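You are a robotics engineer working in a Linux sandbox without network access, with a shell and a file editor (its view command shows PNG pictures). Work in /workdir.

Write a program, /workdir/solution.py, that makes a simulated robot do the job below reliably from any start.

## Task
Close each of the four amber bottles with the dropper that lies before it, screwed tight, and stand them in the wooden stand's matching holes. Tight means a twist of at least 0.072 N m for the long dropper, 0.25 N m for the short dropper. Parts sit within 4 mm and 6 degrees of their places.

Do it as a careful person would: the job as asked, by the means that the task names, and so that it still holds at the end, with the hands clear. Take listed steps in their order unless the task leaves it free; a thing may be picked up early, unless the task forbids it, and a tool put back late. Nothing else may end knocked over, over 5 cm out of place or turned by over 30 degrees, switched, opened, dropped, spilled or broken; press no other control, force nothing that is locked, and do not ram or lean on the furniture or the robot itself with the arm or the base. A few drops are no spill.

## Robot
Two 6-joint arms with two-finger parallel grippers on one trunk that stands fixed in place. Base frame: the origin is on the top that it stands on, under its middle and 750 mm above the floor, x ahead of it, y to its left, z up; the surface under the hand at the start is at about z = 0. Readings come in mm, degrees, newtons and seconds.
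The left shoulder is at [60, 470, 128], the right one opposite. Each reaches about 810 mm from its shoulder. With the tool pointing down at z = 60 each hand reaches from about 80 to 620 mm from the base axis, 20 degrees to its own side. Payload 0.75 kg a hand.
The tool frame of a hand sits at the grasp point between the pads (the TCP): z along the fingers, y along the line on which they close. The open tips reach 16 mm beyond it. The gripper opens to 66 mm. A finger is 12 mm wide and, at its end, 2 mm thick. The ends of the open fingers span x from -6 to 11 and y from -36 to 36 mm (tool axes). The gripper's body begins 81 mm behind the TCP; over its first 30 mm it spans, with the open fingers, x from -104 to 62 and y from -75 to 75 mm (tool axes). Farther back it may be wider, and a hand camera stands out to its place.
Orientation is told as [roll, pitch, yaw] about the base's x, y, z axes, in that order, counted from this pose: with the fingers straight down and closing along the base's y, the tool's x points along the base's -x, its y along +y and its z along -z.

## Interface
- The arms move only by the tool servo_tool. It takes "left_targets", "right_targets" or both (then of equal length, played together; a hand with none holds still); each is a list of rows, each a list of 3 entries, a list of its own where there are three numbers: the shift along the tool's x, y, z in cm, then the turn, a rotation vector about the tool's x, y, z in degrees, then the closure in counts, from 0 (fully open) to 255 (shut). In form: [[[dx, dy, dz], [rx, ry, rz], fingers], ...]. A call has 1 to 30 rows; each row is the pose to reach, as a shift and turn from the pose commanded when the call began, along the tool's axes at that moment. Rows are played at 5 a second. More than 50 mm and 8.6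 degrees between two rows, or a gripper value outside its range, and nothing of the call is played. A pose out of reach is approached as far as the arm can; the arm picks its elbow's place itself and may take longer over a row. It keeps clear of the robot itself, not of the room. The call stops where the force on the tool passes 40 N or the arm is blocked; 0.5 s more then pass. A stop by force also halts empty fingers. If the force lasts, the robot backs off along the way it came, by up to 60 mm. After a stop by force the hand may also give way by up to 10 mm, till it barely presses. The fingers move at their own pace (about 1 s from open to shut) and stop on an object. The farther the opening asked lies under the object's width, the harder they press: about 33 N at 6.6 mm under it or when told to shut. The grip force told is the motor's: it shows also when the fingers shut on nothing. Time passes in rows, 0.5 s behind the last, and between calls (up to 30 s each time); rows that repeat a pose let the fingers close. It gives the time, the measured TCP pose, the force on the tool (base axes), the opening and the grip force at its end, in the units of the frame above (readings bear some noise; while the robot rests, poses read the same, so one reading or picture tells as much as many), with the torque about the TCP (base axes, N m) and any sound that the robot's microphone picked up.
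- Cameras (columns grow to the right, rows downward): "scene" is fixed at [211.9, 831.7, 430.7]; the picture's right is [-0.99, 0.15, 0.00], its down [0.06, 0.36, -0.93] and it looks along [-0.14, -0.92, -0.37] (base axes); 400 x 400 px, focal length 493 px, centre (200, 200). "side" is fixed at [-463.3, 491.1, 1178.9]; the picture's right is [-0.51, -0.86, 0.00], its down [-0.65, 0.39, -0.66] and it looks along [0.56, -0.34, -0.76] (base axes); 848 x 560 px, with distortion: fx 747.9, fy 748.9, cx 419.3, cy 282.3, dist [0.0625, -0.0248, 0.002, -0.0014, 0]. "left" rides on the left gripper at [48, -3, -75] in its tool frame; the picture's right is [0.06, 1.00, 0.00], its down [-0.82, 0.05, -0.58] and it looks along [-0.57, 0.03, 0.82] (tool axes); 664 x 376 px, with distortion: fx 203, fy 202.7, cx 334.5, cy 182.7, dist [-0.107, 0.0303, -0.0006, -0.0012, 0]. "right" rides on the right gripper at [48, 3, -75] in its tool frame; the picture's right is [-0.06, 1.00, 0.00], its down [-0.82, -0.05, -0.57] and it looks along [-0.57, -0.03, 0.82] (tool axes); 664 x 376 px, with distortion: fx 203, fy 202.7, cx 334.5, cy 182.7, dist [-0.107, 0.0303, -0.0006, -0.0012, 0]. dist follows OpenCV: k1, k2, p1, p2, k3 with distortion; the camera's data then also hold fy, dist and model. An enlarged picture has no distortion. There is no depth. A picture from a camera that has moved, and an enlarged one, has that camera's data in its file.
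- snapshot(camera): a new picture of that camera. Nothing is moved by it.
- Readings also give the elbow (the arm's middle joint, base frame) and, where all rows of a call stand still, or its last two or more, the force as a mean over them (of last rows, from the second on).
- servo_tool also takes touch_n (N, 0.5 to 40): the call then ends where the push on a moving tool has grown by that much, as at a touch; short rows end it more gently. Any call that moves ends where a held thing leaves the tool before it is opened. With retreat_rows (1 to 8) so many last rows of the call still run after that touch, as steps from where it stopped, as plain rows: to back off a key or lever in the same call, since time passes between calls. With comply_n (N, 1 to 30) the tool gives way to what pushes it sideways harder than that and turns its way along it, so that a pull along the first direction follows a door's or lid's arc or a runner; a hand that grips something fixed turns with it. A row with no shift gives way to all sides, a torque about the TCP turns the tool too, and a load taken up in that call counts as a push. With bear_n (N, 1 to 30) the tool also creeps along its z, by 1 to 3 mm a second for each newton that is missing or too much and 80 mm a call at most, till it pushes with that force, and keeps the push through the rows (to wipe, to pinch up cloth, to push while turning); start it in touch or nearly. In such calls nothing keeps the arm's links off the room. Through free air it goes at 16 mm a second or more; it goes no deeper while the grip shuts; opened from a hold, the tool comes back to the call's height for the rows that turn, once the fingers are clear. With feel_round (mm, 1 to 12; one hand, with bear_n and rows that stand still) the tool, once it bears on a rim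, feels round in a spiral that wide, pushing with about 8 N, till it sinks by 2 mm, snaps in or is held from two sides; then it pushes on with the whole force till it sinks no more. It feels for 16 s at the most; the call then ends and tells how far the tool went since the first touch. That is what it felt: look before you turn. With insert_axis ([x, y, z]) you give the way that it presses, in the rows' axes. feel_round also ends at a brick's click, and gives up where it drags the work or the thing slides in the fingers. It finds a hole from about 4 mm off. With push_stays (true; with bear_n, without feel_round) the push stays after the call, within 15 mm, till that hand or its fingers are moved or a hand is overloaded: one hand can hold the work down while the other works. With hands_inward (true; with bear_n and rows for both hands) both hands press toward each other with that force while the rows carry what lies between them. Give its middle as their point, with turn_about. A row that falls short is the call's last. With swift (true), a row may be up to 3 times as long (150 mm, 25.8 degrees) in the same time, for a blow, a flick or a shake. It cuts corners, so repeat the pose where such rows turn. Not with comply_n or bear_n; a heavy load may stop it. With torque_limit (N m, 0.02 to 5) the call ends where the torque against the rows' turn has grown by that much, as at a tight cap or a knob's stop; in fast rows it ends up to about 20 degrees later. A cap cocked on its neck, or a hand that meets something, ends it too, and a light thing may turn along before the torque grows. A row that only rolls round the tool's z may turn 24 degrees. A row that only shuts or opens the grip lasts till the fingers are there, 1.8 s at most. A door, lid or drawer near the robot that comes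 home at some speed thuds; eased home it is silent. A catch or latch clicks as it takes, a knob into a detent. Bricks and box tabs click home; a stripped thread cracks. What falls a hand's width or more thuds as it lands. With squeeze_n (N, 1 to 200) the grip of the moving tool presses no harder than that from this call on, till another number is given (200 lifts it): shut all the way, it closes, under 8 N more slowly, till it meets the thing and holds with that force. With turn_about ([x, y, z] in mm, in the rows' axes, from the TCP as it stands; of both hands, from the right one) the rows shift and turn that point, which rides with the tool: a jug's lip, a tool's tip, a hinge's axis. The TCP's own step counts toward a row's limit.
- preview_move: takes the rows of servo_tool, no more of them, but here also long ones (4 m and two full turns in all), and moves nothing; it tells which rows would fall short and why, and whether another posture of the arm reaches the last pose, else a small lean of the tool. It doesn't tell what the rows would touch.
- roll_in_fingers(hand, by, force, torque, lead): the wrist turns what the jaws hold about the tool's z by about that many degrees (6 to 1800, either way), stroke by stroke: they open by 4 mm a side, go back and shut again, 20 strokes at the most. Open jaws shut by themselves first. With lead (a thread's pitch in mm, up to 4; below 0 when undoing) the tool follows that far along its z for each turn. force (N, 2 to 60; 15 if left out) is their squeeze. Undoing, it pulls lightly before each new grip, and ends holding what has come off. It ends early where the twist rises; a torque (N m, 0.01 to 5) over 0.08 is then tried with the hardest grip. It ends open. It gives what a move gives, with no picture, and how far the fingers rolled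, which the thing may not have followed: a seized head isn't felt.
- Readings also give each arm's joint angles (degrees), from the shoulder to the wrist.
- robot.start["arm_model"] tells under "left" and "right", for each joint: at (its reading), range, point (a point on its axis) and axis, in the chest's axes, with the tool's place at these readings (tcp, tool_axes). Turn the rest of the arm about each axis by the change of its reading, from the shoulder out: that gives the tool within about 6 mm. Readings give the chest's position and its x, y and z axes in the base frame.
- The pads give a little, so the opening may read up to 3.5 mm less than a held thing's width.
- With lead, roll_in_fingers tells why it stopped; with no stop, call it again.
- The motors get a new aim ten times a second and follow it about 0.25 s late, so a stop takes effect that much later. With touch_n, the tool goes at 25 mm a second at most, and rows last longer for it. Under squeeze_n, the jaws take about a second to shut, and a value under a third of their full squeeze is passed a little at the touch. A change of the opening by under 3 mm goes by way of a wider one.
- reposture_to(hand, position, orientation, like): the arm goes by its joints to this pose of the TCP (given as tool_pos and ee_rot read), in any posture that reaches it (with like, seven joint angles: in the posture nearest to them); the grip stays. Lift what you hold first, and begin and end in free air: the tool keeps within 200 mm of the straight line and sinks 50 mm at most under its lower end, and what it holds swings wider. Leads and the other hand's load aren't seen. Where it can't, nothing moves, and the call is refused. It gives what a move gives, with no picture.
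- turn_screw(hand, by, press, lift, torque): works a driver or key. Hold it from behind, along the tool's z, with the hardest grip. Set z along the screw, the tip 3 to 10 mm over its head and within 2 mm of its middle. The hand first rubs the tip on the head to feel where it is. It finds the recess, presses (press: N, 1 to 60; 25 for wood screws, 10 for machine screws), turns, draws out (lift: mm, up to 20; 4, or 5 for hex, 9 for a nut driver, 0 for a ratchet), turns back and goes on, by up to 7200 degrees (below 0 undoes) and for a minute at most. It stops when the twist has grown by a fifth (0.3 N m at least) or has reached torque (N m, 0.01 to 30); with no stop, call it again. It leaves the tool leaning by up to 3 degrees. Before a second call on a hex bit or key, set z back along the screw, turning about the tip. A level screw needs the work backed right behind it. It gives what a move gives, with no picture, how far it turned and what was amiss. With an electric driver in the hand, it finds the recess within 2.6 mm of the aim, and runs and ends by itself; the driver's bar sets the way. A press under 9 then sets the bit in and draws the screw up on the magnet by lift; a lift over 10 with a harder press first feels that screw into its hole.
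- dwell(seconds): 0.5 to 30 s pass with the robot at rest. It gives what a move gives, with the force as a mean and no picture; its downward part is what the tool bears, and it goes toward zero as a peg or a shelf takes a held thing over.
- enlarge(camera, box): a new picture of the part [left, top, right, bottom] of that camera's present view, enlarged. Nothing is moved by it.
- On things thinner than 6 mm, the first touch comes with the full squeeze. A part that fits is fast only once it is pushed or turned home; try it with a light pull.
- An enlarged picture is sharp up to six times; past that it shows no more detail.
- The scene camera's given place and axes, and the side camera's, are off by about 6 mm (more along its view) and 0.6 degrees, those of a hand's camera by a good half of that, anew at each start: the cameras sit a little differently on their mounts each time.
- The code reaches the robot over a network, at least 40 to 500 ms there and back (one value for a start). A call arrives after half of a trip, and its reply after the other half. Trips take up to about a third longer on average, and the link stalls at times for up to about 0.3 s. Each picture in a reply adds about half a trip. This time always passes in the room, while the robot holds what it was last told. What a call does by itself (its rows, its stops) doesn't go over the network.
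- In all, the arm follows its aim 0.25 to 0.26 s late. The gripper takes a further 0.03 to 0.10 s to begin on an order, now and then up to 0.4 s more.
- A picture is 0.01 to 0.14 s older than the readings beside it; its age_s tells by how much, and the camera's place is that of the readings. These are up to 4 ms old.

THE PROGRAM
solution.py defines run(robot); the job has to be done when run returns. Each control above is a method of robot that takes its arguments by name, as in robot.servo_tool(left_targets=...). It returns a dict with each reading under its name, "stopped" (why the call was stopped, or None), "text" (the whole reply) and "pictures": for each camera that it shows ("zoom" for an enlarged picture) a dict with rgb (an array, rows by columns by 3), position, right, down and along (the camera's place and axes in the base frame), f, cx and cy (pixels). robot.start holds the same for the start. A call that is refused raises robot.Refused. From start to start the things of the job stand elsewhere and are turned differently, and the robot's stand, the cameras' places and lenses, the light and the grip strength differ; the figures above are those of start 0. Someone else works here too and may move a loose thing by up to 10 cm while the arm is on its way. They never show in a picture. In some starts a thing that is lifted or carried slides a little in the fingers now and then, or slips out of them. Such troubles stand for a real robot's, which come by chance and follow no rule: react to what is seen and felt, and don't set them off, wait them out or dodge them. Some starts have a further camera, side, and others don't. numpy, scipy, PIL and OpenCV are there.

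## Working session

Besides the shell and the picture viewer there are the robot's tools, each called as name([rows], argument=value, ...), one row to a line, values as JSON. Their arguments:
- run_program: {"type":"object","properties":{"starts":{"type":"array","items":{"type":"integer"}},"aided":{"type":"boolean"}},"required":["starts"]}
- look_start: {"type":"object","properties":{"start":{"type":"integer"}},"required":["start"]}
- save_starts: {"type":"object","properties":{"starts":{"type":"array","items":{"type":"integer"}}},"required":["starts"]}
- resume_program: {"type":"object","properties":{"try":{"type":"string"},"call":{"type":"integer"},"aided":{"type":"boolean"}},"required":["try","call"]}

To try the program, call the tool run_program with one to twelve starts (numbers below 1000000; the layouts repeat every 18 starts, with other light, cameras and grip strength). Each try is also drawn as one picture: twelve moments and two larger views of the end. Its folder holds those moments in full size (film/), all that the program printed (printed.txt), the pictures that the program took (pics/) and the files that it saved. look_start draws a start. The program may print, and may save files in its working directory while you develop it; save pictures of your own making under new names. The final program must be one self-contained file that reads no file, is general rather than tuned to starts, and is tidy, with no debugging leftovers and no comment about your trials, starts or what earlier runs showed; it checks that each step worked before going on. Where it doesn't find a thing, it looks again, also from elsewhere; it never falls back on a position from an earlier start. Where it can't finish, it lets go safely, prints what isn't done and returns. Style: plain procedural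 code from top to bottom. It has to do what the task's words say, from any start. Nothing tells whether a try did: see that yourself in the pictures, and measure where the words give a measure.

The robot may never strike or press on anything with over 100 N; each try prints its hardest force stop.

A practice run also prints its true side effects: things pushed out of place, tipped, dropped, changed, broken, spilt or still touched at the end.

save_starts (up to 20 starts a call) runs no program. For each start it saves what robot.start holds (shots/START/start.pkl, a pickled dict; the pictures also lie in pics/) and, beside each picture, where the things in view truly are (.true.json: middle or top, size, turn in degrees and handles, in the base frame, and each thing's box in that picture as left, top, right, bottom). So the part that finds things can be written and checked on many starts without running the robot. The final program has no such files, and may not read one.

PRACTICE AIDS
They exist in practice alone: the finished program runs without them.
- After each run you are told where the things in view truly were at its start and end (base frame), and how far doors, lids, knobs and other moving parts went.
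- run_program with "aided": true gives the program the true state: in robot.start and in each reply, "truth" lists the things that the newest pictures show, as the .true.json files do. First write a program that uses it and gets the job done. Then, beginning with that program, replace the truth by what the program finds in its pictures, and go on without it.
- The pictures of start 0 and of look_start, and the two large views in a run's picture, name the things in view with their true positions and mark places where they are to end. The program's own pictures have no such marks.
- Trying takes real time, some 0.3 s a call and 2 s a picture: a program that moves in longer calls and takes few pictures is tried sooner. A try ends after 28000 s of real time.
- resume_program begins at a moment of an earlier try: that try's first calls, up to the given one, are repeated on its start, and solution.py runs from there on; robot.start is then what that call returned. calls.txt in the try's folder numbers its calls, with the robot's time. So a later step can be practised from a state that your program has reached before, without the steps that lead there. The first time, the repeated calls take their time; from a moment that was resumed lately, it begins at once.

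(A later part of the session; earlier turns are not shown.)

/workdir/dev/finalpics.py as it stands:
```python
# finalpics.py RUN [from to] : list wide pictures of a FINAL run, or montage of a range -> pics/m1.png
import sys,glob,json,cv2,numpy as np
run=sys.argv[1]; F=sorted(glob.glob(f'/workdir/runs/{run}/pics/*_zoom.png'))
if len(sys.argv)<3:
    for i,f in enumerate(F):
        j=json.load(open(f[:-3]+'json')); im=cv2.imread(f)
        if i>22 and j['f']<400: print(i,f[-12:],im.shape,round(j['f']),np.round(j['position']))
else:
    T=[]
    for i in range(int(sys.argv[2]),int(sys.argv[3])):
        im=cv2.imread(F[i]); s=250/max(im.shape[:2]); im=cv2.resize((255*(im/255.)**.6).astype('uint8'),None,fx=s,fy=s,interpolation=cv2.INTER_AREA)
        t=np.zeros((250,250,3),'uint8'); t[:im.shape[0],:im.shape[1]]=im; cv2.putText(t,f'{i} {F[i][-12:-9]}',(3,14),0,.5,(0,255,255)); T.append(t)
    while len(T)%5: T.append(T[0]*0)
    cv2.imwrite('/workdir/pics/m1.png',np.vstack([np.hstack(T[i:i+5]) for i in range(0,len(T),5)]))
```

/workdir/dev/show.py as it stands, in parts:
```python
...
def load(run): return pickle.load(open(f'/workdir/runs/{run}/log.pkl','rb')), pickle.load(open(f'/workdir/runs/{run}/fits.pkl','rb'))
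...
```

run_program(starts=[417,504,512,513,514,515,516,517,518,519,520,521])

```text
start 417: the program ran to its end; ended at 1552 s after 806 calls; force stops 0; side effects: none; picture: runs/028_start417/film.png
truly, at the start (base frame, mm): large dropper bottle middle [279.0, 344.0, 56.0], turned 165.0 degrees; slim dropper bottle middle [272.0, 188.0, 29.0], turned 80.0 degrees; squat dropper bottle middle [272.0, 111.0, 28.0], turned 48.0 degrees; squat dropper bottle middle [228.0, -56.0, 28.0], turned -111.0 degrees; long dropper middle [221.0, 271.0, 8.0], turned -101.0 degrees; short dropper middle [366.0, 243.0, 10.0], turned -104.0 degrees; short dropper middle [235.0, 110.0, 10.0], turned -115.0 degrees; short dropper middle [284.0, -100.0, 10.0], turned -130.0 degrees; deodorant cap middle [509.0, 8.0, 100.0], turned -94.0 degrees; roll-on deodorant middle [509.0, 8.0, 57.0], turned -94.0 degrees; perfume cap middle [513.0, 184.0, 159.0], turned -82.0 degrees; perfume bottle middle [513.0, 184.0, 111.0], turned -82.0 degrees; organiser lid middle [543.0, 168.0, 121.0], turned to -0.0 degrees (shut 0.0, open 67.0); swivel mirror middle [596.0, 169.0, 239.0], turned to 124.1 degrees (shut 0.0, open 180.0); organiser top drawer middle [546.0, 169.0, 80.0], slid to 0.0 (shut 0.0, open 140.0); organiser bottom drawer middle [545.0, 169.0, 23.0], slid to 0.0 (shut 0.0, open 140.0)
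truly, at the end (base frame, mm): large dropper bottle middle [401.0, -285.0, 62.0], turned 131.0 degrees; slim dropper bottle middle [401.0, -336.0, 35.0], turned 65.0 degrees; squat dropper bottle middle [401.0, -386.0, 34.0], turned 43.0 degrees; squat dropper bottle middle [400.0, -437.0, 34.0], turned -92.0 degrees; long dropper middle [401.0, -285.0, 79.0], turned -59.0 degrees; short dropper middle [401.0, -336.0, 52.0], turned -52.0 degrees; short dropper middle [401.0, -386.0, 51.0], turned -63.0 degrees; short dropper middle [400.0, -437.0, 51.0], turned 127.0 degrees; glass stirring rod middle [265.0, -500.0, 3.0], turned -82.0 degrees; wooden bottle stand middle [400.0, -360.0, 12.0], turned -90.0 degrees; small beaker middle [400.0, -550.0, 34.0], turned -60.0 degrees; oil pump middle [561.0, -520.0, 183.0], slid to -0.0 (shut 0.0, open 15.0); perfume cap middle [513.0, 184.0, 159.0], turned -82.0 degrees; perfume bottle middle [513.0, 184.0, 111.0], turned -82.0 degrees; jojoba pump bottle middle [575.0, -520.0, 80.0], turned -90.0 degrees; organiser lid middle [543.0, 168.0, 121.0], turned to -0.0 degrees (shut 0.0, open 67.0)
truly, parts that move: organiser lid turns from 0 (shut) to 67 (open) degrees: -0 at the start, -0 to -0 on the way, -0 at the end; swivel mirror turns from 0 (shut) to 180 (open) degrees: 124.1 at the start, 124.1 to 124.1 on the way, 124.1 at the end; organiser top drawer slides from 0 (shut) to 140 (open) mm: 0 at the start, 0 to 0 on the way, 0 at the end; organiser bottom drawer slides from 0 (shut) to 140 (open) mm: 0 at the start, 0 to 0 on the way, 0 at the end; oil pump slides from 0 (shut) to 15 (open) mm: -0 at the start, -0 to -0 on the way, -0 at the end

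start 504: the program ran to its end; ended at 1477 s after 799 calls; force stops 0; side effects: none; picture: runs/028_start504/film.png
truly, at the start (base frame, mm): large dropper bottle middle [65.0, 204.0, 56.0], turned -177.0 degrees; slim dropper bottle middle [284.0, 280.0, 29.0], turned -142.0 degrees; squat dropper bottle middle [217.0, 357.0, 28.0], turned -135.0 degrees; squat dropper bottle middle [132.0, 9.0, 28.0], turned 111.0 degrees; long dropper middle [172.0, 251.0, 8.0], turned -80.0 degrees; short dropper middle [193.0, 118.0, 10.0], turned -137.0 degrees; short dropper middle [294.0, 105.0, 10.0], turned -108.0 degrees; short dropper middle [183.0, -111.0, 10.0], turned -111.0 degrees; deodorant cap middle [459.0, 8.0, 100.0], turned -94.0 degrees; perfume cap middle [463.0, 184.0, 159.0], turned -82.0 degrees; roll-on deodorant middle [459.0, 8.0, 57.0], turned -94.0 degrees; perfume bottle middle [463.0, 184.0, 111.0], turned -82.0 degrees; organiser lid middle [493.0, 168.0, 121.0], turned to -0.0 degrees (shut 0.0, open 67.0); swivel mirror middle [546.0, 169.0, 239.0], turned to 124.1 degrees (shut 0.0, open 180.0); organiser top drawer middle [496.0, 169.0, 80.0], slid to 0.0 (shut 0.0, open 140.0); make-up organiser middle [505.0, 168.0, 129.0], turned -90.0 degrees
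truly, at the end (base frame, mm): large dropper bottle middle [353.0, -284.0, 62.0], turned -131.0 degrees; slim dropper bottle middle [352.0, -335.0, 35.0], turned -40.0 degrees; squat dropper bottle middle [352.0, -385.0, 34.0], turned -121.0 degrees; squat dropper bottle middle [353.0, -436.0, 34.0], turned 113.0 degrees; long dropper middle [353.0, -284.0, 79.0], turned -38.0 degrees; short dropper middle [352.0, -335.0, 52.0], turned -21.0 degrees; short dropper middle [352.0, -385.0, 51.0], turned -43.0 degrees; short dropper middle [353.0, -436.0, 51.0], turned 133.0 degrees; wooden bottle stand middle [352.0, -359.0, 12.0], turned -90.0 degrees; glass stirring rod middle [215.0, -500.0, 3.0], turned -82.0 degrees; small beaker middle [350.0, -550.0, 34.0], turned -60.0 degrees; oil pump middle [511.0, -520.0, 183.0], slid to -0.0 (shut 0.0, open 15.0); perfume cap middle [463.0, 184.0, 159.0], turned -82.0 degrees; perfume bottle middle [463.0, 184.0, 111.0], turned -82.0 degrees; jojoba pump bottle middle [525.0, -520.0, 80.0], turned -90.0 degrees; organiser lid middle [493.0, 168.0, 121.0], turned to -0.0 degrees (shut 0.0, open 67.0)
truly, parts that move: organiser lid turns from 0 (shut) to 67 (open) degrees: -0 at the start, -0 to -0 on the way, -0 at the end; swivel mirror turns from 0 (shut) to 180 (open) degrees: 124.1 at the start, 124.1 to 124.1 on the way, 124.1 at the end; organiser top drawer slides from 0 (shut) to 140 (open) mm: 0 at the start, 0 to 0 on the way, 0 at the end; oil pump slides from 0 (shut) to 15 (open) mm: -0 at the start, -0 to -0 on the way, -0 at the end; organiser bottom drawer slides from 0 (shut) to 140 (open) mm: 0 at the start, 0 to 0 on the way, 0 at the end
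Trouble: the squat bottle is not where it was.

start 512: the program ran to its end; ended at 1104 s after 668 calls; force stops 0; side effects: none; picture: runs/028_start512/film.png
truly, at the start (base frame, mm): large dropper bottle middle [255.0, 432.0, 56.0], turned 7.0 degrees; slim dropper bottle middle [65.0, 278.0, 29.0], turned 47.0 degrees; squat dropper bottle middle [83.0, 54.0, 28.0], turned -139.0 degrees; squat dropper bottle middle [119.0, -149.0, 28.0], turned -115.0 degrees; long dropper middle [228.0, 318.0, 8.0], turned -73.0 degrees; short dropper middle [214.0, 158.0, 10.0], turned -85.0 degrees; short dropper middle [171.0, 61.0, 10.0], turned -90.0 degrees; short dropper middle [136.0, -94.0, 10.0], turned -133.0 degrees; deodorant cap middle [409.0, 8.0, 100.0], turned -94.0 degrees; roll-on deodorant middle [409.0, 8.0, 57.0], turned -94.0 degrees; perfume cap middle [413.0, 184.0, 159.0], turned -82.0 degrees; organiser lid middle [443.0, 168.0, 121.0], turned to -0.0 degrees (shut 0.0, open 67.0); perfume bottle middle [413.0, 184.0, 111.0], turned -82.0 degrees; organiser top drawer middle [446.0, 169.0, 80.0], slid to 0.0 (shut 0.0, open 140.0); swivel mirror middle [496.0, 169.0, 239.0], turned to 124.1 degrees (shut 0.0, open 180.0); make-up organiser middle [455.0, 168.0, 129.0], turned -90.0 degrees
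truly, at the end (base frame, mm): large dropper bottle middle [301.0, -284.0, 62.0], turned -36.0 degrees; slim dropper bottle middle [301.0, -336.0, 35.0], turned 84.0 degrees; squat dropper bottle middle [300.0, -387.0, 34.0], turned 134.0 degrees; squat dropper bottle middle [301.0, -437.0, 34.0], turned -103.0 degrees; long dropper middle [301.0, -284.0, 79.0], turned -43.0 degrees; short dropper middle [301.0, -336.0, 52.0], turned -30.0 degrees; short dropper middle [300.0, -387.0, 51.0], turned 137.0 degrees; short dropper middle [301.0, -437.0, 51.0], turned 140.0 degrees; oil pump middle [461.0, -520.0, 183.0], slid to -0.0 (shut 0.0, open 15.0); wooden bottle stand middle [300.0, -360.0, 12.0], turned -90.0 degrees; small beaker middle [300.0, -550.0, 34.0], turned -60.0 degrees; perfume cap middle [413.0, 184.0, 159.0], turned -82.0 degrees; glass stirring rod middle [165.0, -500.0, 3.0], turned -82.0 degrees; perfume bottle middle [413.0, 184.0, 111.0], turned -82.0 degrees; jojoba pump bottle middle [475.0, -520.0, 80.0], turned -90.0 degrees; organiser lid middle [443.0, 168.0, 121.0], turned to -0.0 degrees (shut 0.0, open 67.0)
truly, parts that move: organiser lid turns from 0 (shut) to 67 (open) degrees: -0 at the start, -0 to -0 on the way, -0 at the end; organiser top drawer slides from 0 (shut) to 140 (open) mm: 0 at the start, 0 to 0 on the way, 0 at the end; swivel mirror turns from 0 (shut) to 180 (open) degrees: 124.1 at the start, 124.1 to 124.1 on the way, 124.1 at the end; oil pump slides from 0 (shut) to 15 (open) mm: -0 at the start, -0 to -0 on the way, -0 at the end; organiser bottom drawer slides from 0 (shut) to 140 (open) mm: 0 at the start, 0 to 0 on the way, 0 at the end

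start 513: the program ran to its end; ended at 1125 s after 711 calls; force stops 0; side effects: none; picture: runs/028_start513/film.png
truly, at the start (base frame, mm): large dropper bottle middle [262.0, 491.0, 56.0], turned 52.0 degrees; slim dropper bottle middle [133.0, 103.0, 29.0], turned -131.0 degrees; squat dropper bottle middle [130.0, 272.0, 28.0], turned -13.0 degrees; squat dropper bottle middle [296.0, 110.0, 28.0], turned 34.0 degrees; long dropper middle [250.0, 411.0, 8.0], turned -76.0 degrees; short dropper middle [257.0, 264.0, 10.0], turned -135.0 degrees; short dropper middle [250.0, 180.0, 10.0], turned -91.0 degrees; short dropper middle [397.0, -5.0, 10.0], turned -94.0 degrees; oil pump middle [512.0, -420.0, 183.0], slid to -0.0 (shut 0.0, open 15.0); small beaker middle [350.0, -450.0, 34.0], turned -60.0 degrees; jojoba pump bottle middle [525.0, -420.0, 80.0], turned -90.0 degrees; small funnel middle [448.0, -553.0, 25.0], turned -50.0 degrees; large beaker middle [540.0, -585.0, 48.0], turned 110.0 degrees; perfume cap middle [463.0, 284.0, 159.0], turned -82.0 degrees; glass stirring rod middle [215.0, -400.0, 3.0], turned -82.0 degrees; swivel mirror middle [546.0, 269.0, 239.0], turned to 124.1 degrees (shut 0.0, open 180.0)
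truly, at the end (base frame, mm): large dropper bottle middle [351.0, -183.0, 62.0], turned -16.0 degrees; slim dropper bottle middle [352.0, -235.0, 35.0], turned -108.0 degrees; squat dropper bottle middle [352.0, -285.0, 34.0], turned 24.0 degrees; squat dropper bottle middle [352.0, -335.0, 34.0], turned 56.0 degrees; long dropper middle [351.0, -183.0, 79.0], turned -41.0 degrees; short dropper middle [352.0, -235.0, 52.0], turned -37.0 degrees; short dropper middle [352.0, -285.0, 52.0], turned -39.0 degrees; short dropper middle [352.0, -335.0, 51.0], turned 139.0 degrees; small beaker middle [350.0, -450.0, 34.0], turned -60.0 degrees; glass stirring rod middle [215.0, -400.0, 3.0], turned -82.0 degrees; perfume cap middle [463.0, 284.0, 159.0], turned -82.0 degrees; oil pump middle [512.0, -420.0, 183.0], slid to -0.0 (shut 0.0, open 15.0); perfume bottle middle [463.0, 284.0, 111.0], turned -82.0 degrees; wooden bottle stand middle [351.0, -259.0, 12.0], turned -90.0 degrees; organiser lid middle [493.0, 268.0, 121.0], turned to -0.0 degrees (shut 0.0, open 67.0); swivel mirror middle [546.0, 269.0, 239.0], turned to 124.1 degrees (shut 0.0, open 180.0)
truly, parts that move: oil pump slides from 0 (shut) to 15 (open) mm: -0 at the start, -0 to -0 on the way, -0 at the end; swivel mirror turns from 0 (shut) to 180 (open) degrees: 124.1 at the start, 124.1 to 124.1 on the way, 124.1 at the end; organiser lid turns from 0 (shut) to 67 (open) degrees: -0 at the start, -0 to -0 on the way, -0 at the end; organiser top drawer slides from 0 (shut) to 140 (open) mm: 0 at the start, 0 to 0 on the way, 0 at the end; organiser bottom drawer slides from 0 (shut) to 140 (open) mm: 0 at the start, 0 to 0 on the way, 0 at the end
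Trouble: the squat bottle is not where it was.

start 514: the program ran to its end; ended at 1069 s after 714 calls; force stops 0; side effects: none; picture: runs/028_start514/film.png
truly, at the start (base frame, mm): large dropper bottle middle [132.0, 72.0, 56.0], turned -143.0 degrees; slim dropper bottle middle [216.0, 175.0, 29.0], turned 126.0 degrees; squat dropper bottle middle [265.0, 3.0, 28.0], turned 32.0 degrees; squat dropper bottle middle [403.0, 15.0, 28.0], turned 51.0 degrees; long dropper middle [187.0, 250.0, 8.0], turned -77.0 degrees; short dropper middle [330.0, 274.0, 10.0], turned -135.0 degrees; short dropper middle [384.0, 153.0, 10.0], turned -127.0 degrees; short dropper middle [355.0, 58.0, 10.0], turned -68.0 degrees; perfume cap middle [513.0, 234.0, 159.0], turned -82.0 degrees; perfume bottle middle [513.0, 234.0, 111.0], turned -82.0 degrees; organiser lid middle [543.0, 218.0, 121.0], turned to -0.0 degrees (shut 0.0, open 67.0); organiser top drawer middle [546.0, 219.0, 80.0], slid to 0.0 (shut 0.0, open 140.0); deodorant cap middle [509.0, 58.0, 100.0], turned -94.0 degrees; swivel mirror middle [596.0, 219.0, 239.0], turned to 124.1 degrees (shut 0.0, open 180.0); make-up organiser middle [555.0, 218.0, 129.0], turned -90.0 degrees; roll-on deodorant middle [509.0, 58.0, 57.0], turned -94.0 degrees
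truly, at the end (base frame, mm): large dropper bottle middle [400.0, -234.0, 62.0], turned -131.0 degrees; slim dropper bottle middle [402.0, -287.0, 35.0], turned 119.0 degrees; squat dropper bottle middle [400.0, -386.0, 34.0], turned 55.0 degrees; squat dropper bottle middle [400.0, -337.0, 34.0], turned 20.0 degrees; long dropper middle [400.0, -234.0, 79.0], turned -71.0 degrees; short dropper middle [402.0, -287.0, 52.0], turned -58.0 degrees; short dropper middle [400.0, -337.0, 51.0], turned -60.0 degrees; short dropper middle [400.0, -386.0, 51.0], turned 133.0 degrees; glass stirring rod middle [265.0, -450.0, 3.0], turned -82.0 degrees; small beaker middle [400.0, -500.0, 34.0], turned -60.0 degrees; wooden bottle stand middle [401.0, -310.0, 12.0], turned -90.0 degrees; oil pump middle [561.0, -470.0, 183.0], slid to -0.0 (shut 0.0, open 15.0); perfume cap middle [513.0, 234.0, 159.0], turned -82.0 degrees; perfume bottle middle [513.0, 234.0, 111.0], turned -82.0 degrees; organiser lid middle [543.0, 218.0, 121.0], turned to -0.0 degrees (shut 0.0, open 67.0); jojoba pump bottle middle [575.0, -470.0, 80.0], turned -90.0 degrees
truly, parts that move: organiser lid turns from 0 (shut) to 67 (open) degrees: -0 at the start, -0 to -0 on the way, -0 at the end; organiser top drawer slides from 0 (shut) to 140 (open) mm: 0 at the start, 0 to 0 on the way, 0 at the end; swivel mirror turns from 0 (shut) to 180 (open) degrees: 124.1 at the start, 124.1 to 124.1 on the way, 124.1 at the end; oil pump slides from 0 (shut) to 15 (open) mm: -0 at the start, -0 to -0 on the way, -0 at the end; organiser bottom drawer slides from 0 (shut) to 140 (open) mm: 0 at the start, 0 to 0 on the way, 0 at the end

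start 515: the program ran to its end; ended at 1139 s after 749 calls; force stops 0; side effects: none; picture: runs/028_start515/film.png
truly, at the start (base frame, mm): large dropper bottle middle [347.0, 448.0, 56.0], turned -30.0 degrees; slim dropper bottle middle [214.0, 166.0, 29.0], turned 76.0 degrees; squat dropper bottle middle [403.0, 116.0, 28.0], turned 146.0 degrees; squat dropper bottle middle [164.0, 174.0, 28.0], turned -2.0 degrees; long dropper middle [296.0, 398.0, 8.0], turned -124.0 degrees; short dropper middle [360.0, 251.0, 10.0], turned -139.0 degrees; short dropper middle [312.0, 166.0, 10.0], turned -98.0 degrees; short dropper middle [328.0, 8.0, 10.0], turned -78.0 degrees; oil pump middle [562.0, -470.0, 183.0], slid to -0.0 (shut 0.0, open 15.0); small beaker middle [400.0, -500.0, 34.0], turned -60.0 degrees; jojoba pump bottle middle [575.0, -470.0, 80.0], turned -90.0 degrees; glass stirring rod middle [265.0, -450.0, 3.0], turned -82.0 degrees; wooden bottle stand middle [400.0, -310.0, 12.0], turned -90.0 degrees; small funnel middle [498.0, -603.0, 25.0], turned -50.0 degrees; perfume cap middle [513.0, 234.0, 159.0], turned -82.0 degrees; perfume bottle middle [513.0, 234.0, 111.0], turned -82.0 degrees
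truly, at the end (base frame, mm): large dropper bottle middle [403.0, -235.0, 62.0], turned -83.0 degrees; slim dropper bottle middle [404.0, -286.0, 35.0], turned 53.0 degrees; squat dropper bottle middle [405.0, -386.0, 34.0], turned 120.0 degrees; squat dropper bottle middle [404.0, -336.0, 34.0], turned 11.0 degrees; long dropper middle [403.0, -235.0, 79.0], turned -52.0 degrees; short dropper middle [404.0, -286.0, 52.0], turned -38.0 degrees; short dropper middle [404.0, -336.0, 51.0], turned -51.0 degrees; short dropper middle [405.0, -386.0, 51.0], turned -49.0 degrees; glass stirring rod middle [265.0, -450.0, 3.0], turned -82.0 degrees; small beaker middle [400.0, -500.0, 34.0], turned -60.0 degrees; wooden bottle stand middle [403.0, -309.0, 12.0], turned -90.0 degrees; perfume cap middle [513.0, 234.0, 159.0], turned -82.0 degrees; oil pump middle [562.0, -470.0, 183.0], slid to -0.0 (shut 0.0, open 15.0); perfume bottle middle [513.0, 234.0, 111.0], turned -82.0 degrees; organiser lid middle [543.0, 218.0, 121.0], turned to -0.0 degrees (shut 0.0, open 67.0); jojoba pump bottle middle [575.0, -470.0, 80.0], turned -90.0 degrees
truly, parts that move: oil pump slides from 0 (shut) to 15 (open) mm: -0 at the start, -0 to -0 on the way, -0 at the end; organiser lid turns from 0 (shut) to 67 (open) degrees: -0 at the start, -0 to -0 on the way, -0 at the end; swivel mirror turns from 0 (shut) to 180 (open) degrees: 124.1 at the start, 124.1 to 124.1 on the way, 124.1 at the end; organiser top drawer slides from 0 (shut) to 140 (open) mm: 0 at the start, 0 to 0 on the way, 0 at the end; organiser bottom drawer slides from 0 (shut) to 140 (open) mm: 0 at the start, 0 to 0 on the way, 0 at the end

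start 516: the program ran to its end; ended at 1157 s after 785 calls; force stops 0; side effects: none; picture: runs/028_start516/film.png
truly, at the start (base frame, mm): large dropper bottle middle [212.0, 327.0, 56.0], turned -178.0 degrees; slim dropper bottle middle [179.0, 419.0, 29.0], turned 70.0 degrees; squat dropper bottle middle [216.0, 228.0, 28.0], turned -150.0 degrees; squat dropper bottle middle [145.0, 50.0, 28.0], turned 175.0 degrees; long dropper middle [285.0, 408.0, 8.0], turned -96.0 degrees; short dropper middle [290.0, 330.0, 10.0], turned -121.0 degrees; short dropper middle [292.0, 208.0, 10.0], turned -111.0 degrees; short dropper middle [246.0, 38.0, 10.0], turned -73.0 degrees; oil pump middle [512.0, -420.0, 183.0], slid to -0.0 (shut 0.0, open 15.0); perfume cap middle [463.0, 284.0, 159.0], turned -82.0 degrees; small beaker middle [350.0, -450.0, 34.0], turned -60.0 degrees; jojoba pump bottle middle [525.0, -420.0, 80.0], turned -90.0 degrees; perfume bottle middle [463.0, 284.0, 111.0], turned -82.0 degrees; small funnel middle [448.0, -553.0, 25.0], turned -50.0 degrees; organiser lid middle [493.0, 268.0, 121.0], turned to -0.0 degrees (shut 0.0, open 67.0); swivel mirror middle [546.0, 269.0, 239.0], turned to 124.1 degrees (shut 0.0, open 180.0)
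truly, at the end (base frame, mm): large dropper bottle middle [352.0, -181.0, 62.0], turned 155.0 degrees; slim dropper bottle middle [352.0, -234.0, 35.0], turned 173.0 degrees; squat dropper bottle middle [352.0, -285.0, 34.0], turned -162.0 degrees; squat dropper bottle middle [352.0, -333.0, 34.0], turned 179.0 degrees; long dropper middle [352.0, -181.0, 79.0], turned -64.0 degrees; short dropper middle [352.0, -234.0, 52.0], turned -55.0 degrees; short dropper middle [352.0, -285.0, 51.0], turned -64.0 degrees; short dropper middle [352.0, -333.0, 51.0], turned 128.0 degrees; small beaker middle [350.0, -450.0, 34.0], turned -60.0 degrees; glass stirring rod middle [215.0, -400.0, 3.0], turned -82.0 degrees; perfume cap middle [463.0, 284.0, 159.0], turned -82.0 degrees; oil pump middle [512.0, -420.0, 183.0], slid to -0.0 (shut 0.0, open 15.0); perfume bottle middle [463.0, 284.0, 111.0], turned -82.0 degrees; wooden bottle stand middle [352.0, -257.0, 12.0], turned -90.0 degrees; organiser lid middle [493.0, 268.0, 121.0], turned to -0.0 degrees (shut 0.0, open 67.0); swivel mirror middle [546.0, 269.0, 239.0], turned to 124.1 degrees (shut 0.0, open 180.0)
truly, parts that move: oil pump slides from 0 (shut) to 15 (open) mm: -0 at the start, -0 to -0 on the way, -0 at the end; organiser lid turns from 0 (shut) to 67 (open) degrees: -0 at the start, -0 to -0 on the way, -0 at the end; swivel mirror turns from 0 (shut) to 180 (open) degrees: 124.1 at the start, 124.1 to 124.1 on the way, 124.1 at the end; organiser top drawer slides from 0 (shut) to 140 (open) mm: 0 at the start, 0 to 0 on the way, 0 at the end; organiser bottom drawer slides from 0 (shut) to 140 (open) mm: 0 at the start, 0 to 0 on the way, 0 at the end
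Trouble: something is in the way of the fingers at the slim bottle.

start 517: the program ran to its end; ended at 1191 s after 720 calls; force stops 0; side effects: none; picture: runs/028_start517/film.png
truly, at the start (base frame, mm): large dropper bottle middle [185.0, 246.0, 56.0], turned 177.0 degrees; slim dropper bottle middle [352.0, 447.0, 29.0], turned 161.0 degrees; squat dropper bottle middle [304.0, -90.0, 28.0], turned 112.0 degrees; squat dropper bottle middle [412.0, -29.0, 28.0], turned -124.0 degrees; long dropper middle [248.0, 365.0, 8.0], turned -82.0 degrees; short dropper middle [285.0, 256.0, 10.0], turned -156.0 degrees; short dropper middle [197.0, 56.0, 10.0], turned -81.0 degrees; short dropper middle [332.0, 30.0, 10.0], turned -89.0 degrees; perfume cap middle [513.0, 234.0, 159.0], turned -82.0 degrees; perfume bottle middle [513.0, 234.0, 111.0], turned -82.0 degrees; organiser lid middle [543.0, 218.0, 121.0], turned to -0.0 degrees (shut 0.0, open 67.0); organiser top drawer middle [546.0, 219.0, 80.0], slid to 0.0 (shut 0.0, open 140.0); swivel mirror middle [596.0, 219.0, 239.0], turned to 124.1 degrees (shut 0.0, open 180.0); make-up organiser middle [554.0, 218.0, 129.0], turned -90.0 degrees; organiser bottom drawer middle [545.0, 219.0, 23.0], slid to 0.0 (shut 0.0, open 140.0); deodorant cap middle [509.0, 58.0, 100.0], turned -94.0 degrees
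truly, at the end (base frame, mm): large dropper bottle middle [403.0, -235.0, 62.0], turned -180.0 degrees; slim dropper bottle middle [403.0, -286.0, 35.0], turned 136.0 degrees; squat dropper bottle middle [405.0, -336.0, 34.0], turned 142.0 degrees; squat dropper bottle middle [405.0, -386.0, 34.0], turned -70.0 degrees; long dropper middle [403.0, -235.0, 79.0], turned -52.0 degrees; short dropper middle [403.0, -286.0, 52.0], turned -37.0 degrees; short dropper middle [405.0, -336.0, 51.0], turned 133.0 degrees; short dropper middle [405.0, -386.0, 51.0], turned 131.0 degrees; glass stirring rod middle [265.0, -450.0, 3.0], turned -82.0 degrees; small beaker middle [400.0, -500.0, 34.0], turned -60.0 degrees; wooden bottle stand middle [403.0, -309.0, 12.0], turned -89.0 degrees; perfume cap middle [513.0, 234.0, 159.0], turned -82.0 degrees; oil pump middle [562.0, -470.0, 183.0], slid to -0.0 (shut 0.0, open 15.0); perfume bottle middle [513.0, 234.0, 111.0], turned -82.0 degrees; organiser lid middle [543.0, 218.0, 121.0], turned to -0.0 degrees (shut 0.0, open 67.0); jojoba pump bottle middle [575.0, -470.0, 80.0], turned -90.0 degrees
truly, parts that move: organiser lid turns from 0 (shut) to 67 (open) degrees: -0 at the start, -0 to -0 on the way, -0 at the end; organiser top drawer slides from 0 (shut) to 140 (open) mm: 0 at the start, 0 to 0 on the way, 0 at the end; swivel mirror turns from 0 (shut) to 180 (open) degrees: 124.1 at the start, 124.1 to 124.1 on the way, 124.1 at the end; organiser bottom drawer slides from 0 (shut) to 140 (open) mm: 0 at the start, 0 to 0 on the way, 0 at the end; oil pump slides from 0 (shut) to 15 (open) mm: -0 at the start, -0 to -0 on the way, -0 at the end

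start 518: the program ran to its end; ended at 1322 s after 767 calls; force stops 0; side effects: none; picture: runs/028_start518/film.png
truly, at the start (base frame, mm): large dropper bottle middle [256.0, 440.0, 56.0], turned -116.0 degrees; slim dropper bottle middle [361.0, 2.0, 29.0], turned -122.0 degrees; squat dropper bottle middle [335.0, -59.0, 28.0], turned -51.0 degrees; squat dropper bottle middle [148.0, -60.0, 28.0], turned 157.0 degrees; long dropper middle [229.0, 363.0, 8.0], turned -123.0 degrees; short dropper middle [226.0, 217.0, 10.0], turned -109.0 degrees; short dropper middle [316.0, 121.0, 10.0], turned -106.0 degrees; short dropper middle [255.0, -60.0, 10.0], turned -83.0 degrees; deodorant cap middle [459.0, 58.0, 100.0], turned -94.0 degrees; perfume cap middle [463.0, 234.0, 159.0], turned -82.0 degrees; roll-on deodorant middle [459.0, 58.0, 57.0], turned -94.0 degrees; perfume bottle middle [463.0, 234.0, 111.0], turned -82.0 degrees; organiser lid middle [493.0, 218.0, 121.0], turned to -0.0 degrees (shut 0.0, open 67.0); swivel mirror middle [546.0, 219.0, 239.0], turned to 124.1 degrees (shut 0.0, open 180.0); organiser top drawer middle [496.0, 219.0, 80.0], slid to 0.0 (shut 0.0, open 140.0); make-up organiser middle [505.0, 218.0, 129.0], turned -90.0 degrees
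truly, at the end (base frame, mm): large dropper bottle middle [351.0, -234.0, 62.0], turned -168.0 degrees; slim dropper bottle middle [350.0, -287.0, 35.0], turned -154.0 degrees; squat dropper bottle middle [351.0, -336.0, 34.0], turned -64.0 degrees; squat dropper bottle middle [352.0, -386.0, 34.0], turned 168.0 degrees; long dropper middle [351.0, -234.0, 79.0], turned -55.0 degrees; short dropper middle [350.0, -287.0, 52.0], turned -42.0 degrees; short dropper middle [351.0, -336.0, 52.0], turned -47.0 degrees; short dropper middle [352.0, -386.0, 51.0], turned 134.0 degrees; glass stirring rod middle [215.0, -450.0, 3.0], turned -82.0 degrees; small beaker middle [350.0, -500.0, 34.0], turned -60.0 degrees; oil pump middle [511.0, -470.0, 183.0], slid to -0.0 (shut 0.0, open 15.0); wooden bottle stand middle [351.0, -310.0, 12.0], turned -90.0 degrees; perfume cap middle [463.0, 234.0, 159.0], turned -82.0 degrees; perfume bottle middle [463.0, 234.0, 111.0], turned -82.0 degrees; organiser lid middle [493.0, 218.0, 121.0], turned to -0.0 degrees (shut 0.0, open 67.0); jojoba pump bottle middle [525.0, -470.0, 80.0], turned -90.0 degrees
truly, parts that move: organiser lid turns from 0 (shut) to 67 (open) degrees: -0 at the start, -0 to -0 on the way, -0 at the end; swivel mirror turns from 0 (shut) to 180 (open) degrees: 124.1 at the start, 124.1 to 124.1 on the way, 124.1 at the end; organiser top drawer slides from 0 (shut) to 140 (open) mm: 0 at the start, 0 to 0 on the way, 0 at the end; oil pump slides from 0 (shut) to 15 (open) mm: -0 at the start, -0 to -0 on the way, -0 at the end; organiser bottom drawer slides from 0 (shut) to 140 (open) mm: 0 at the start, 0 to 0 on the way, 0 at the end

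start 519: the program ran to its end; ended at 1137 s after 741 calls; force stops 0; side effects: none; picture: runs/028_start519/film.png
truly, at the start (base frame, mm): large dropper bottle middle [222.0, 493.0, 56.0], turned -74.0 degrees; slim dropper bottle middle [148.0, 63.0, 29.0], turned -100.0 degrees; squat dropper bottle middle [252.0, 264.0, 28.0], turned 36.0 degrees; squat dropper bottle middle [288.0, 5.0, 28.0], turned -29.0 degrees; long dropper middle [275.0, 397.0, 8.0], turned -103.0 degrees; short dropper middle [207.0, 172.0, 10.0], turned -85.0 degrees; short dropper middle [353.0, 156.0, 10.0], turned -107.0 degrees; short dropper middle [364.0, -8.0, 10.0], turned -121.0 degrees; oil pump middle [562.0, -470.0, 183.0], slid to -0.0 (shut 0.0, open 15.0); perfume cap middle [513.0, 234.0, 159.0], turned -82.0 degrees; small beaker middle [400.0, -500.0, 34.0], turned -60.0 degrees; perfume bottle middle [513.0, 234.0, 111.0], turned -82.0 degrees; jojoba pump bottle middle [575.0, -470.0, 80.0], turned -90.0 degrees; swivel mirror middle [596.0, 219.0, 239.0], turned to 124.1 degrees (shut 0.0, open 180.0); organiser lid middle [543.0, 218.0, 121.0], turned to -0.0 degrees (shut 0.0, open 67.0); glass stirring rod middle [265.0, -450.0, 3.0], turned -82.0 degrees
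truly, at the end (base frame, mm): large dropper bottle middle [399.0, -234.0, 62.0], turned 16.0 degrees; slim dropper bottle middle [400.0, -286.0, 35.0], turned -77.0 degrees; squat dropper bottle middle [399.0, -337.0, 34.0], turned 21.0 degrees; squat dropper bottle middle [400.0, -387.0, 34.0], turned 0.0 degrees; long dropper middle [399.0, -234.0, 79.0], turned 104.0 degrees; short dropper middle [400.0, -286.0, 52.0], turned -39.0 degrees; short dropper middle [399.0, -337.0, 51.0], turned -60.0 degrees; short dropper middle [400.0, -387.0, 51.0], turned 141.0 degrees; glass stirring rod middle [265.0, -450.0, 3.0], turned -82.0 degrees; small beaker middle [400.0, -500.0, 34.0], turned -60.0 degrees; wooden bottle stand middle [400.0, -310.0, 12.0], turned -90.0 degrees; perfume cap middle [513.0, 234.0, 159.0], turned -82.0 degrees; oil pump middle [562.0, -470.0, 183.0], slid to -0.0 (shut 0.0, open 15.0); perfume bottle middle [513.0, 234.0, 111.0], turned -82.0 degrees; organiser lid middle [543.0, 218.0, 121.0], turned to -0.0 degrees (shut 0.0, open 67.0); kitchen scale middle [315.0, -690.0, 9.0], turned -90.0 degrees
truly, parts that move: oil pump slides from 0 (shut) to 15 (open) mm: -0 at the start, -0 to -0 on the way, -0 at the end; swivel mirror turns from 0 (shut) to 180 (open) degrees: 124.1 at the start, 124.1 to 124.1 on the way, 124.1 at the end; organiser lid turns from 0 (shut) to 67 (open) degrees: -0 at the start, -0 to -0 on the way, -0 at the end; organiser top drawer slides from 0 (shut) to 140 (open) mm: 0 at the start, 0 to 0 on the way, 0 at the end; organiser bottom drawer slides from 0 (shut) to 140 (open) mm: 0 at the start, 0 to 0 on the way, 0 at the end
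Trouble: the left hand lost the large bottle.

start 520: the program ran to its end; ended at 1155 s after 681 calls; force stops 0; side effects: none; picture: runs/028_start520/film.png
truly, at the start (base frame, mm): large dropper bottle middle [198.0, 280.0, 56.0], turned -141.0 degrees; slim dropper bottle middle [297.0, 55.0, 29.0], turned -173.0 degrees; squat dropper bottle middle [303.0, -120.0, 28.0], turned -140.0 degrees; squat dropper bottle middle [110.0, 38.0, 28.0], turned 25.0 degrees; long dropper middle [235.0, 379.0, 8.0], turned -74.0 degrees; short dropper middle [392.0, 241.0, 10.0], turned -128.0 degrees; short dropper middle [198.0, 48.0, 10.0], turned -86.0 degrees; short dropper middle [250.0, -22.0, 10.0], turned -74.0 degrees; deodorant cap middle [509.0, 58.0, 100.0], turned -94.0 degrees; roll-on deodorant middle [509.0, 58.0, 57.0], turned -94.0 degrees; perfume cap middle [513.0, 234.0, 159.0], turned -82.0 degrees; perfume bottle middle [513.0, 234.0, 111.0], turned -82.0 degrees; swivel mirror middle [596.0, 219.0, 239.0], turned to 124.1 degrees (shut 0.0, open 180.0); organiser lid middle [543.0, 218.0, 121.0], turned to -0.0 degrees (shut 0.0, open 67.0); wooden bottle stand middle [400.0, -310.0, 12.0], turned -90.0 degrees; organiser top drawer middle [546.0, 219.0, 80.0], slid to 0.0 (shut 0.0, open 140.0)
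truly, at the end (base frame, mm): large dropper bottle middle [402.0, -234.0, 62.0], turned -156.0 degrees; slim dropper bottle middle [402.0, -286.0, 35.0], turned -177.0 degrees; squat dropper bottle middle [403.0, -386.0, 34.0], turned -107.0 degrees; squat dropper bottle middle [403.0, -336.0, 34.0], turned 45.0 degrees; long dropper middle [402.0, -234.0, 79.0], turned -66.0 degrees; short dropper middle [402.0, -286.0, 52.0], turned -41.0 degrees; short dropper middle [403.0, -336.0, 52.0], turned 139.0 degrees; short dropper middle [403.0, -386.0, 51.0], turned 130.0 degrees; glass stirring rod middle [265.0, -450.0, 3.0], turned -82.0 degrees; small beaker middle [400.0, -500.0, 34.0], turned -60.0 degrees; wooden bottle stand middle [402.0, -309.0, 12.0], turned -90.0 degrees; perfume cap middle [513.0, 234.0, 159.0], turned -82.0 degrees; oil pump middle [561.0, -470.0, 183.0], slid to -0.0 (shut 0.0, open 15.0); perfume bottle middle [513.0, 234.0, 111.0], turned -82.0 degrees; organiser lid middle [543.0, 218.0, 121.0], turned to -0.0 degrees (shut 0.0, open 67.0); kitchen scale middle [315.0, -690.0, 9.0], turned -90.0 degrees
truly, parts that move: swivel mirror turns from 0 (shut) to 180 (open) degrees: 124.1 at the start, 124.1 to 124.1 on the way, 124.1 at the end; organiser lid turns from 0 (shut) to 67 (open) degrees: -0 at the start, -0 to -0 on the way, -0 at the end; organiser top drawer slides from 0 (shut) to 140 (open) mm: 0 at the start, 0 to 0 on the way, 0 at the end; oil pump slides from 0 (shut) to 15 (open) mm: -0 at the start, -0 to -0 on the way, -0 at the end; organiser bottom drawer slides from 0 (shut) to 140 (open) mm: 0 at the start, 0 to 0 on the way, 0 at the end; kitchen scale tare button slides from 0 (shut) to 2 (open) mm: -0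 at the start, -0 to -0 on the way, -0 at the end

start 521: the program ran to its end; ended at 1158 s after 722 calls; force stops 0; side effects: none; picture: runs/028_start521/film.png
truly, at the start (base frame, mm): large dropper bottle middle [421.0, 425.0, 56.0], turned -7.0 degrees; slim dropper bottle middle [207.0, 220.0, 29.0], turned -132.0 degrees; squat dropper bottle middle [88.0, -46.0, 28.0], turned 63.0 degrees; squat dropper bottle middle [311.0, -41.0, 28.0], turned -4.0 degrees; long dropper middle [298.0, 366.0, 8.0], turned -112.0 degrees; short dropper middle [307.0, 201.0, 10.0], turned -132.0 degrees; short dropper middle [161.0, 55.0, 10.0], turned -82.0 degrees; short dropper middle [262.0, 36.0, 10.0], turned -134.0 degrees; deodorant cap middle [459.0, 8.0, 100.0], turned -94.0 degrees; roll-on deodorant middle [459.0, 8.0, 57.0], turned -94.0 degrees; perfume cap middle [463.0, 184.0, 159.0], turned -82.0 degrees; organiser lid middle [493.0, 168.0, 121.0], turned to -0.0 degrees (shut 0.0, open 67.0); perfume bottle middle [463.0, 184.0, 111.0], turned -82.0 degrees; swivel mirror middle [546.0, 169.0, 239.0], turned to 124.1 degrees (shut 0.0, open 180.0); organiser top drawer middle [496.0, 169.0, 80.0], slid to 0.0 (shut 0.0, open 140.0); make-up organiser middle [505.0, 168.0, 129.0], turned -90.0 degrees
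truly, at the end (base frame, mm): large dropper bottle middle [352.0, -284.0, 62.0], turned -58.0 degrees; slim dropper bottle middle [353.0, -336.0, 35.0], turned -131.0 degrees; squat dropper bottle middle [353.0, -387.0, 34.0], turned 39.0 degrees; squat dropper bottle middle [353.0, -436.0, 34.0], turned 27.0 degrees; long dropper middle [352.0, -284.0, 79.0], turned -50.0 degrees; short dropper middle [353.0, -336.0, 52.0], turned -33.0 degrees; short dropper middle [353.0, -387.0, 51.0], turned 125.0 degrees; short dropper middle [353.0, -436.0, 51.0], turned 135.0 degrees; wooden bottle stand middle [352.0, -359.0, 12.0], turned -90.0 degrees; glass stirring rod middle [215.0, -500.0, 3.0], turned -82.0 degrees; small beaker middle [350.0, -550.0, 34.0], turned -60.0 degrees; oil pump middle [511.0, -520.0, 183.0], slid to -0.0 (shut 0.0, open 15.0); perfume cap middle [463.0, 184.0, 159.0], turned -82.0 degrees; perfume bottle middle [463.0, 184.0, 111.0], turned -82.0 degrees; jojoba pump bottle middle [525.0, -520.0, 80.0], turned -90.0 degrees; organiser lid middle [493.0, 168.0, 121.0], turned to -0.0 degrees (shut 0.0, open 67.0)
truly, parts that move: organiser lid turns from 0 (shut) to 67 (open) degrees: -0 at the start, -0 to -0 on the way, -0 at the end; swivel mirror turns from 0 (shut) to 180 (open) degrees: 124.1 at the start, 124.1 to 124.1 on the way, 124.1 at the end; organiser top drawer slides from 0 (shut) to 140 (open) mm: 0 at the start, 0 to 0 on the way, 0 at the end; oil pump slides from 0 (shut) to 15 (open) mm: -0 at the start, -0 to -0 on the way, -0 at the end; organiser bottom drawer slides from 0 (shut) to 140 (open) mm: 0 at the start, 0 to 0 on the way, 0 at the end
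```

```bash
cd /workdir; cmp solution.py dev/sol_028.py && echo "solution = sol_028"; python3 dev/finalpics.py 028_start519 | head; python3 dev/finalpics.py 028_start516 | head; python3 dev/finalpics.py 028_start513 | head
```

```text
solution = sol_028
34 085_zoom.png (377, 664, 3) 234 [ 287. -308.  351.]
37 109_zoom.png (377, 664, 3) 333 [259. -94.  95.]
38 111_zoom.png (377, 664, 3) 282 [254. -50. 101.]
40 134_zoom.png (377, 664, 3) 184 [ 259. -387.  174.]
41 139_zoom.png (377, 664, 3) 385 [168.  76. 387.]
42 143_zoom.png (377, 664, 3) 324 [262. -28. 111.]
43 144_zoom.png (377, 664, 3) 398 [178.  76. 362.]
44 146_zoom.png (377, 664, 3) 319 [262. -28. 111.]
45 147_zoom.png (377, 664, 3) 390 [176.  73. 362.]
46 150_zoom.png (377, 664, 3) 398 [262. -27. 111.]
34 083_zoom.png (377, 664, 3) 234 [ 281. -300.  351.]
37 105_zoom.png (377, 664, 3) 325 [244. -94.  94.]
38 107_zoom.png (377, 664, 3) 279 [240. -53.  99.]
40 130_zoom.png (377, 664, 3) 184 [ 246. -384.  167.]
42 140_zoom.png (377, 664, 3) 321 [240. -26. 104.]
44 143_zoom.png (377, 664, 3) 322 [240. -26. 105.]
60 302_zoom.png (377, 664, 3) 234 [182. 418. 291.]
66 355_zoom.png (377, 664, 3) 275 [ 244. -383.  166.]
87 514_zoom.png (377, 664, 3) 271 [ 245. -383.  167.]
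108 687_zoom.png (377, 664, 3) 299 [256. 383. 169.]
34 086_zoom.png (377, 664, 3) 234 [ 283. -296.  353.]
37 110_zoom.png (377, 664, 3) 334 [249. -94. 100.]
38 112_zoom.png (377, 664, 3) 285 [245. -53. 104.]
40 132_zoom.png (377, 664, 3) 184 [ 249. -383.  171.]
41 137_zoom.png (377, 664, 3) 384 [178.  84. 382.]
42 141_zoom.png (377, 664, 3) 350 [246. -25. 107.]
43 142_zoom.png (377, 664, 3) 395 [180.  85. 357.]
44 145_zoom.png (377, 664, 3) 353 [246. -25. 107.]
45 146_zoom.png (377, 664, 3) 388 [174.  80. 356.]
63 302_zoom.png (377, 664, 3) 297 [ 249. -383.  171.]
```

```bash
cd /workdir; python3 - <<'EOF'
import glob,json,cv2,numpy as np
T=[]
for run in ('028_start519','028_start516','028_start513'):
    F=sorted(glob.glob(f'runs/{run}/pics/*_zoom.png'))
    J=[json.load(open(f[:-3]+'json')) for f in F]
    W=[i for i,j in enumerate(J) if i>35 and abs(j['f']-234)<1.5]
    print(run,len(F),W)
    for w in W[:1]:
        for i in range(w-4,w+4):
            im=cv2.imread(F[i]); im=cv2.resize((255*(im/255.)**.6).astype('uint8'),(380,216),interpolation=cv2.INTER_AREA)
            cv2.putText(im,f'{run[-3:]} {i} call {F[i][-12:-9]}',(3,14),0,.5,(0,255,255)); T.append(im)
cv2.imwrite('pics/m1.png',np.vstack([np.hstack(T[i:i+4]) for i in range(0,len(T),4)]))
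EOF
```

```text
028_start519 123 [52]
028_start516 124 [60]
028_start513 124 [81]
```

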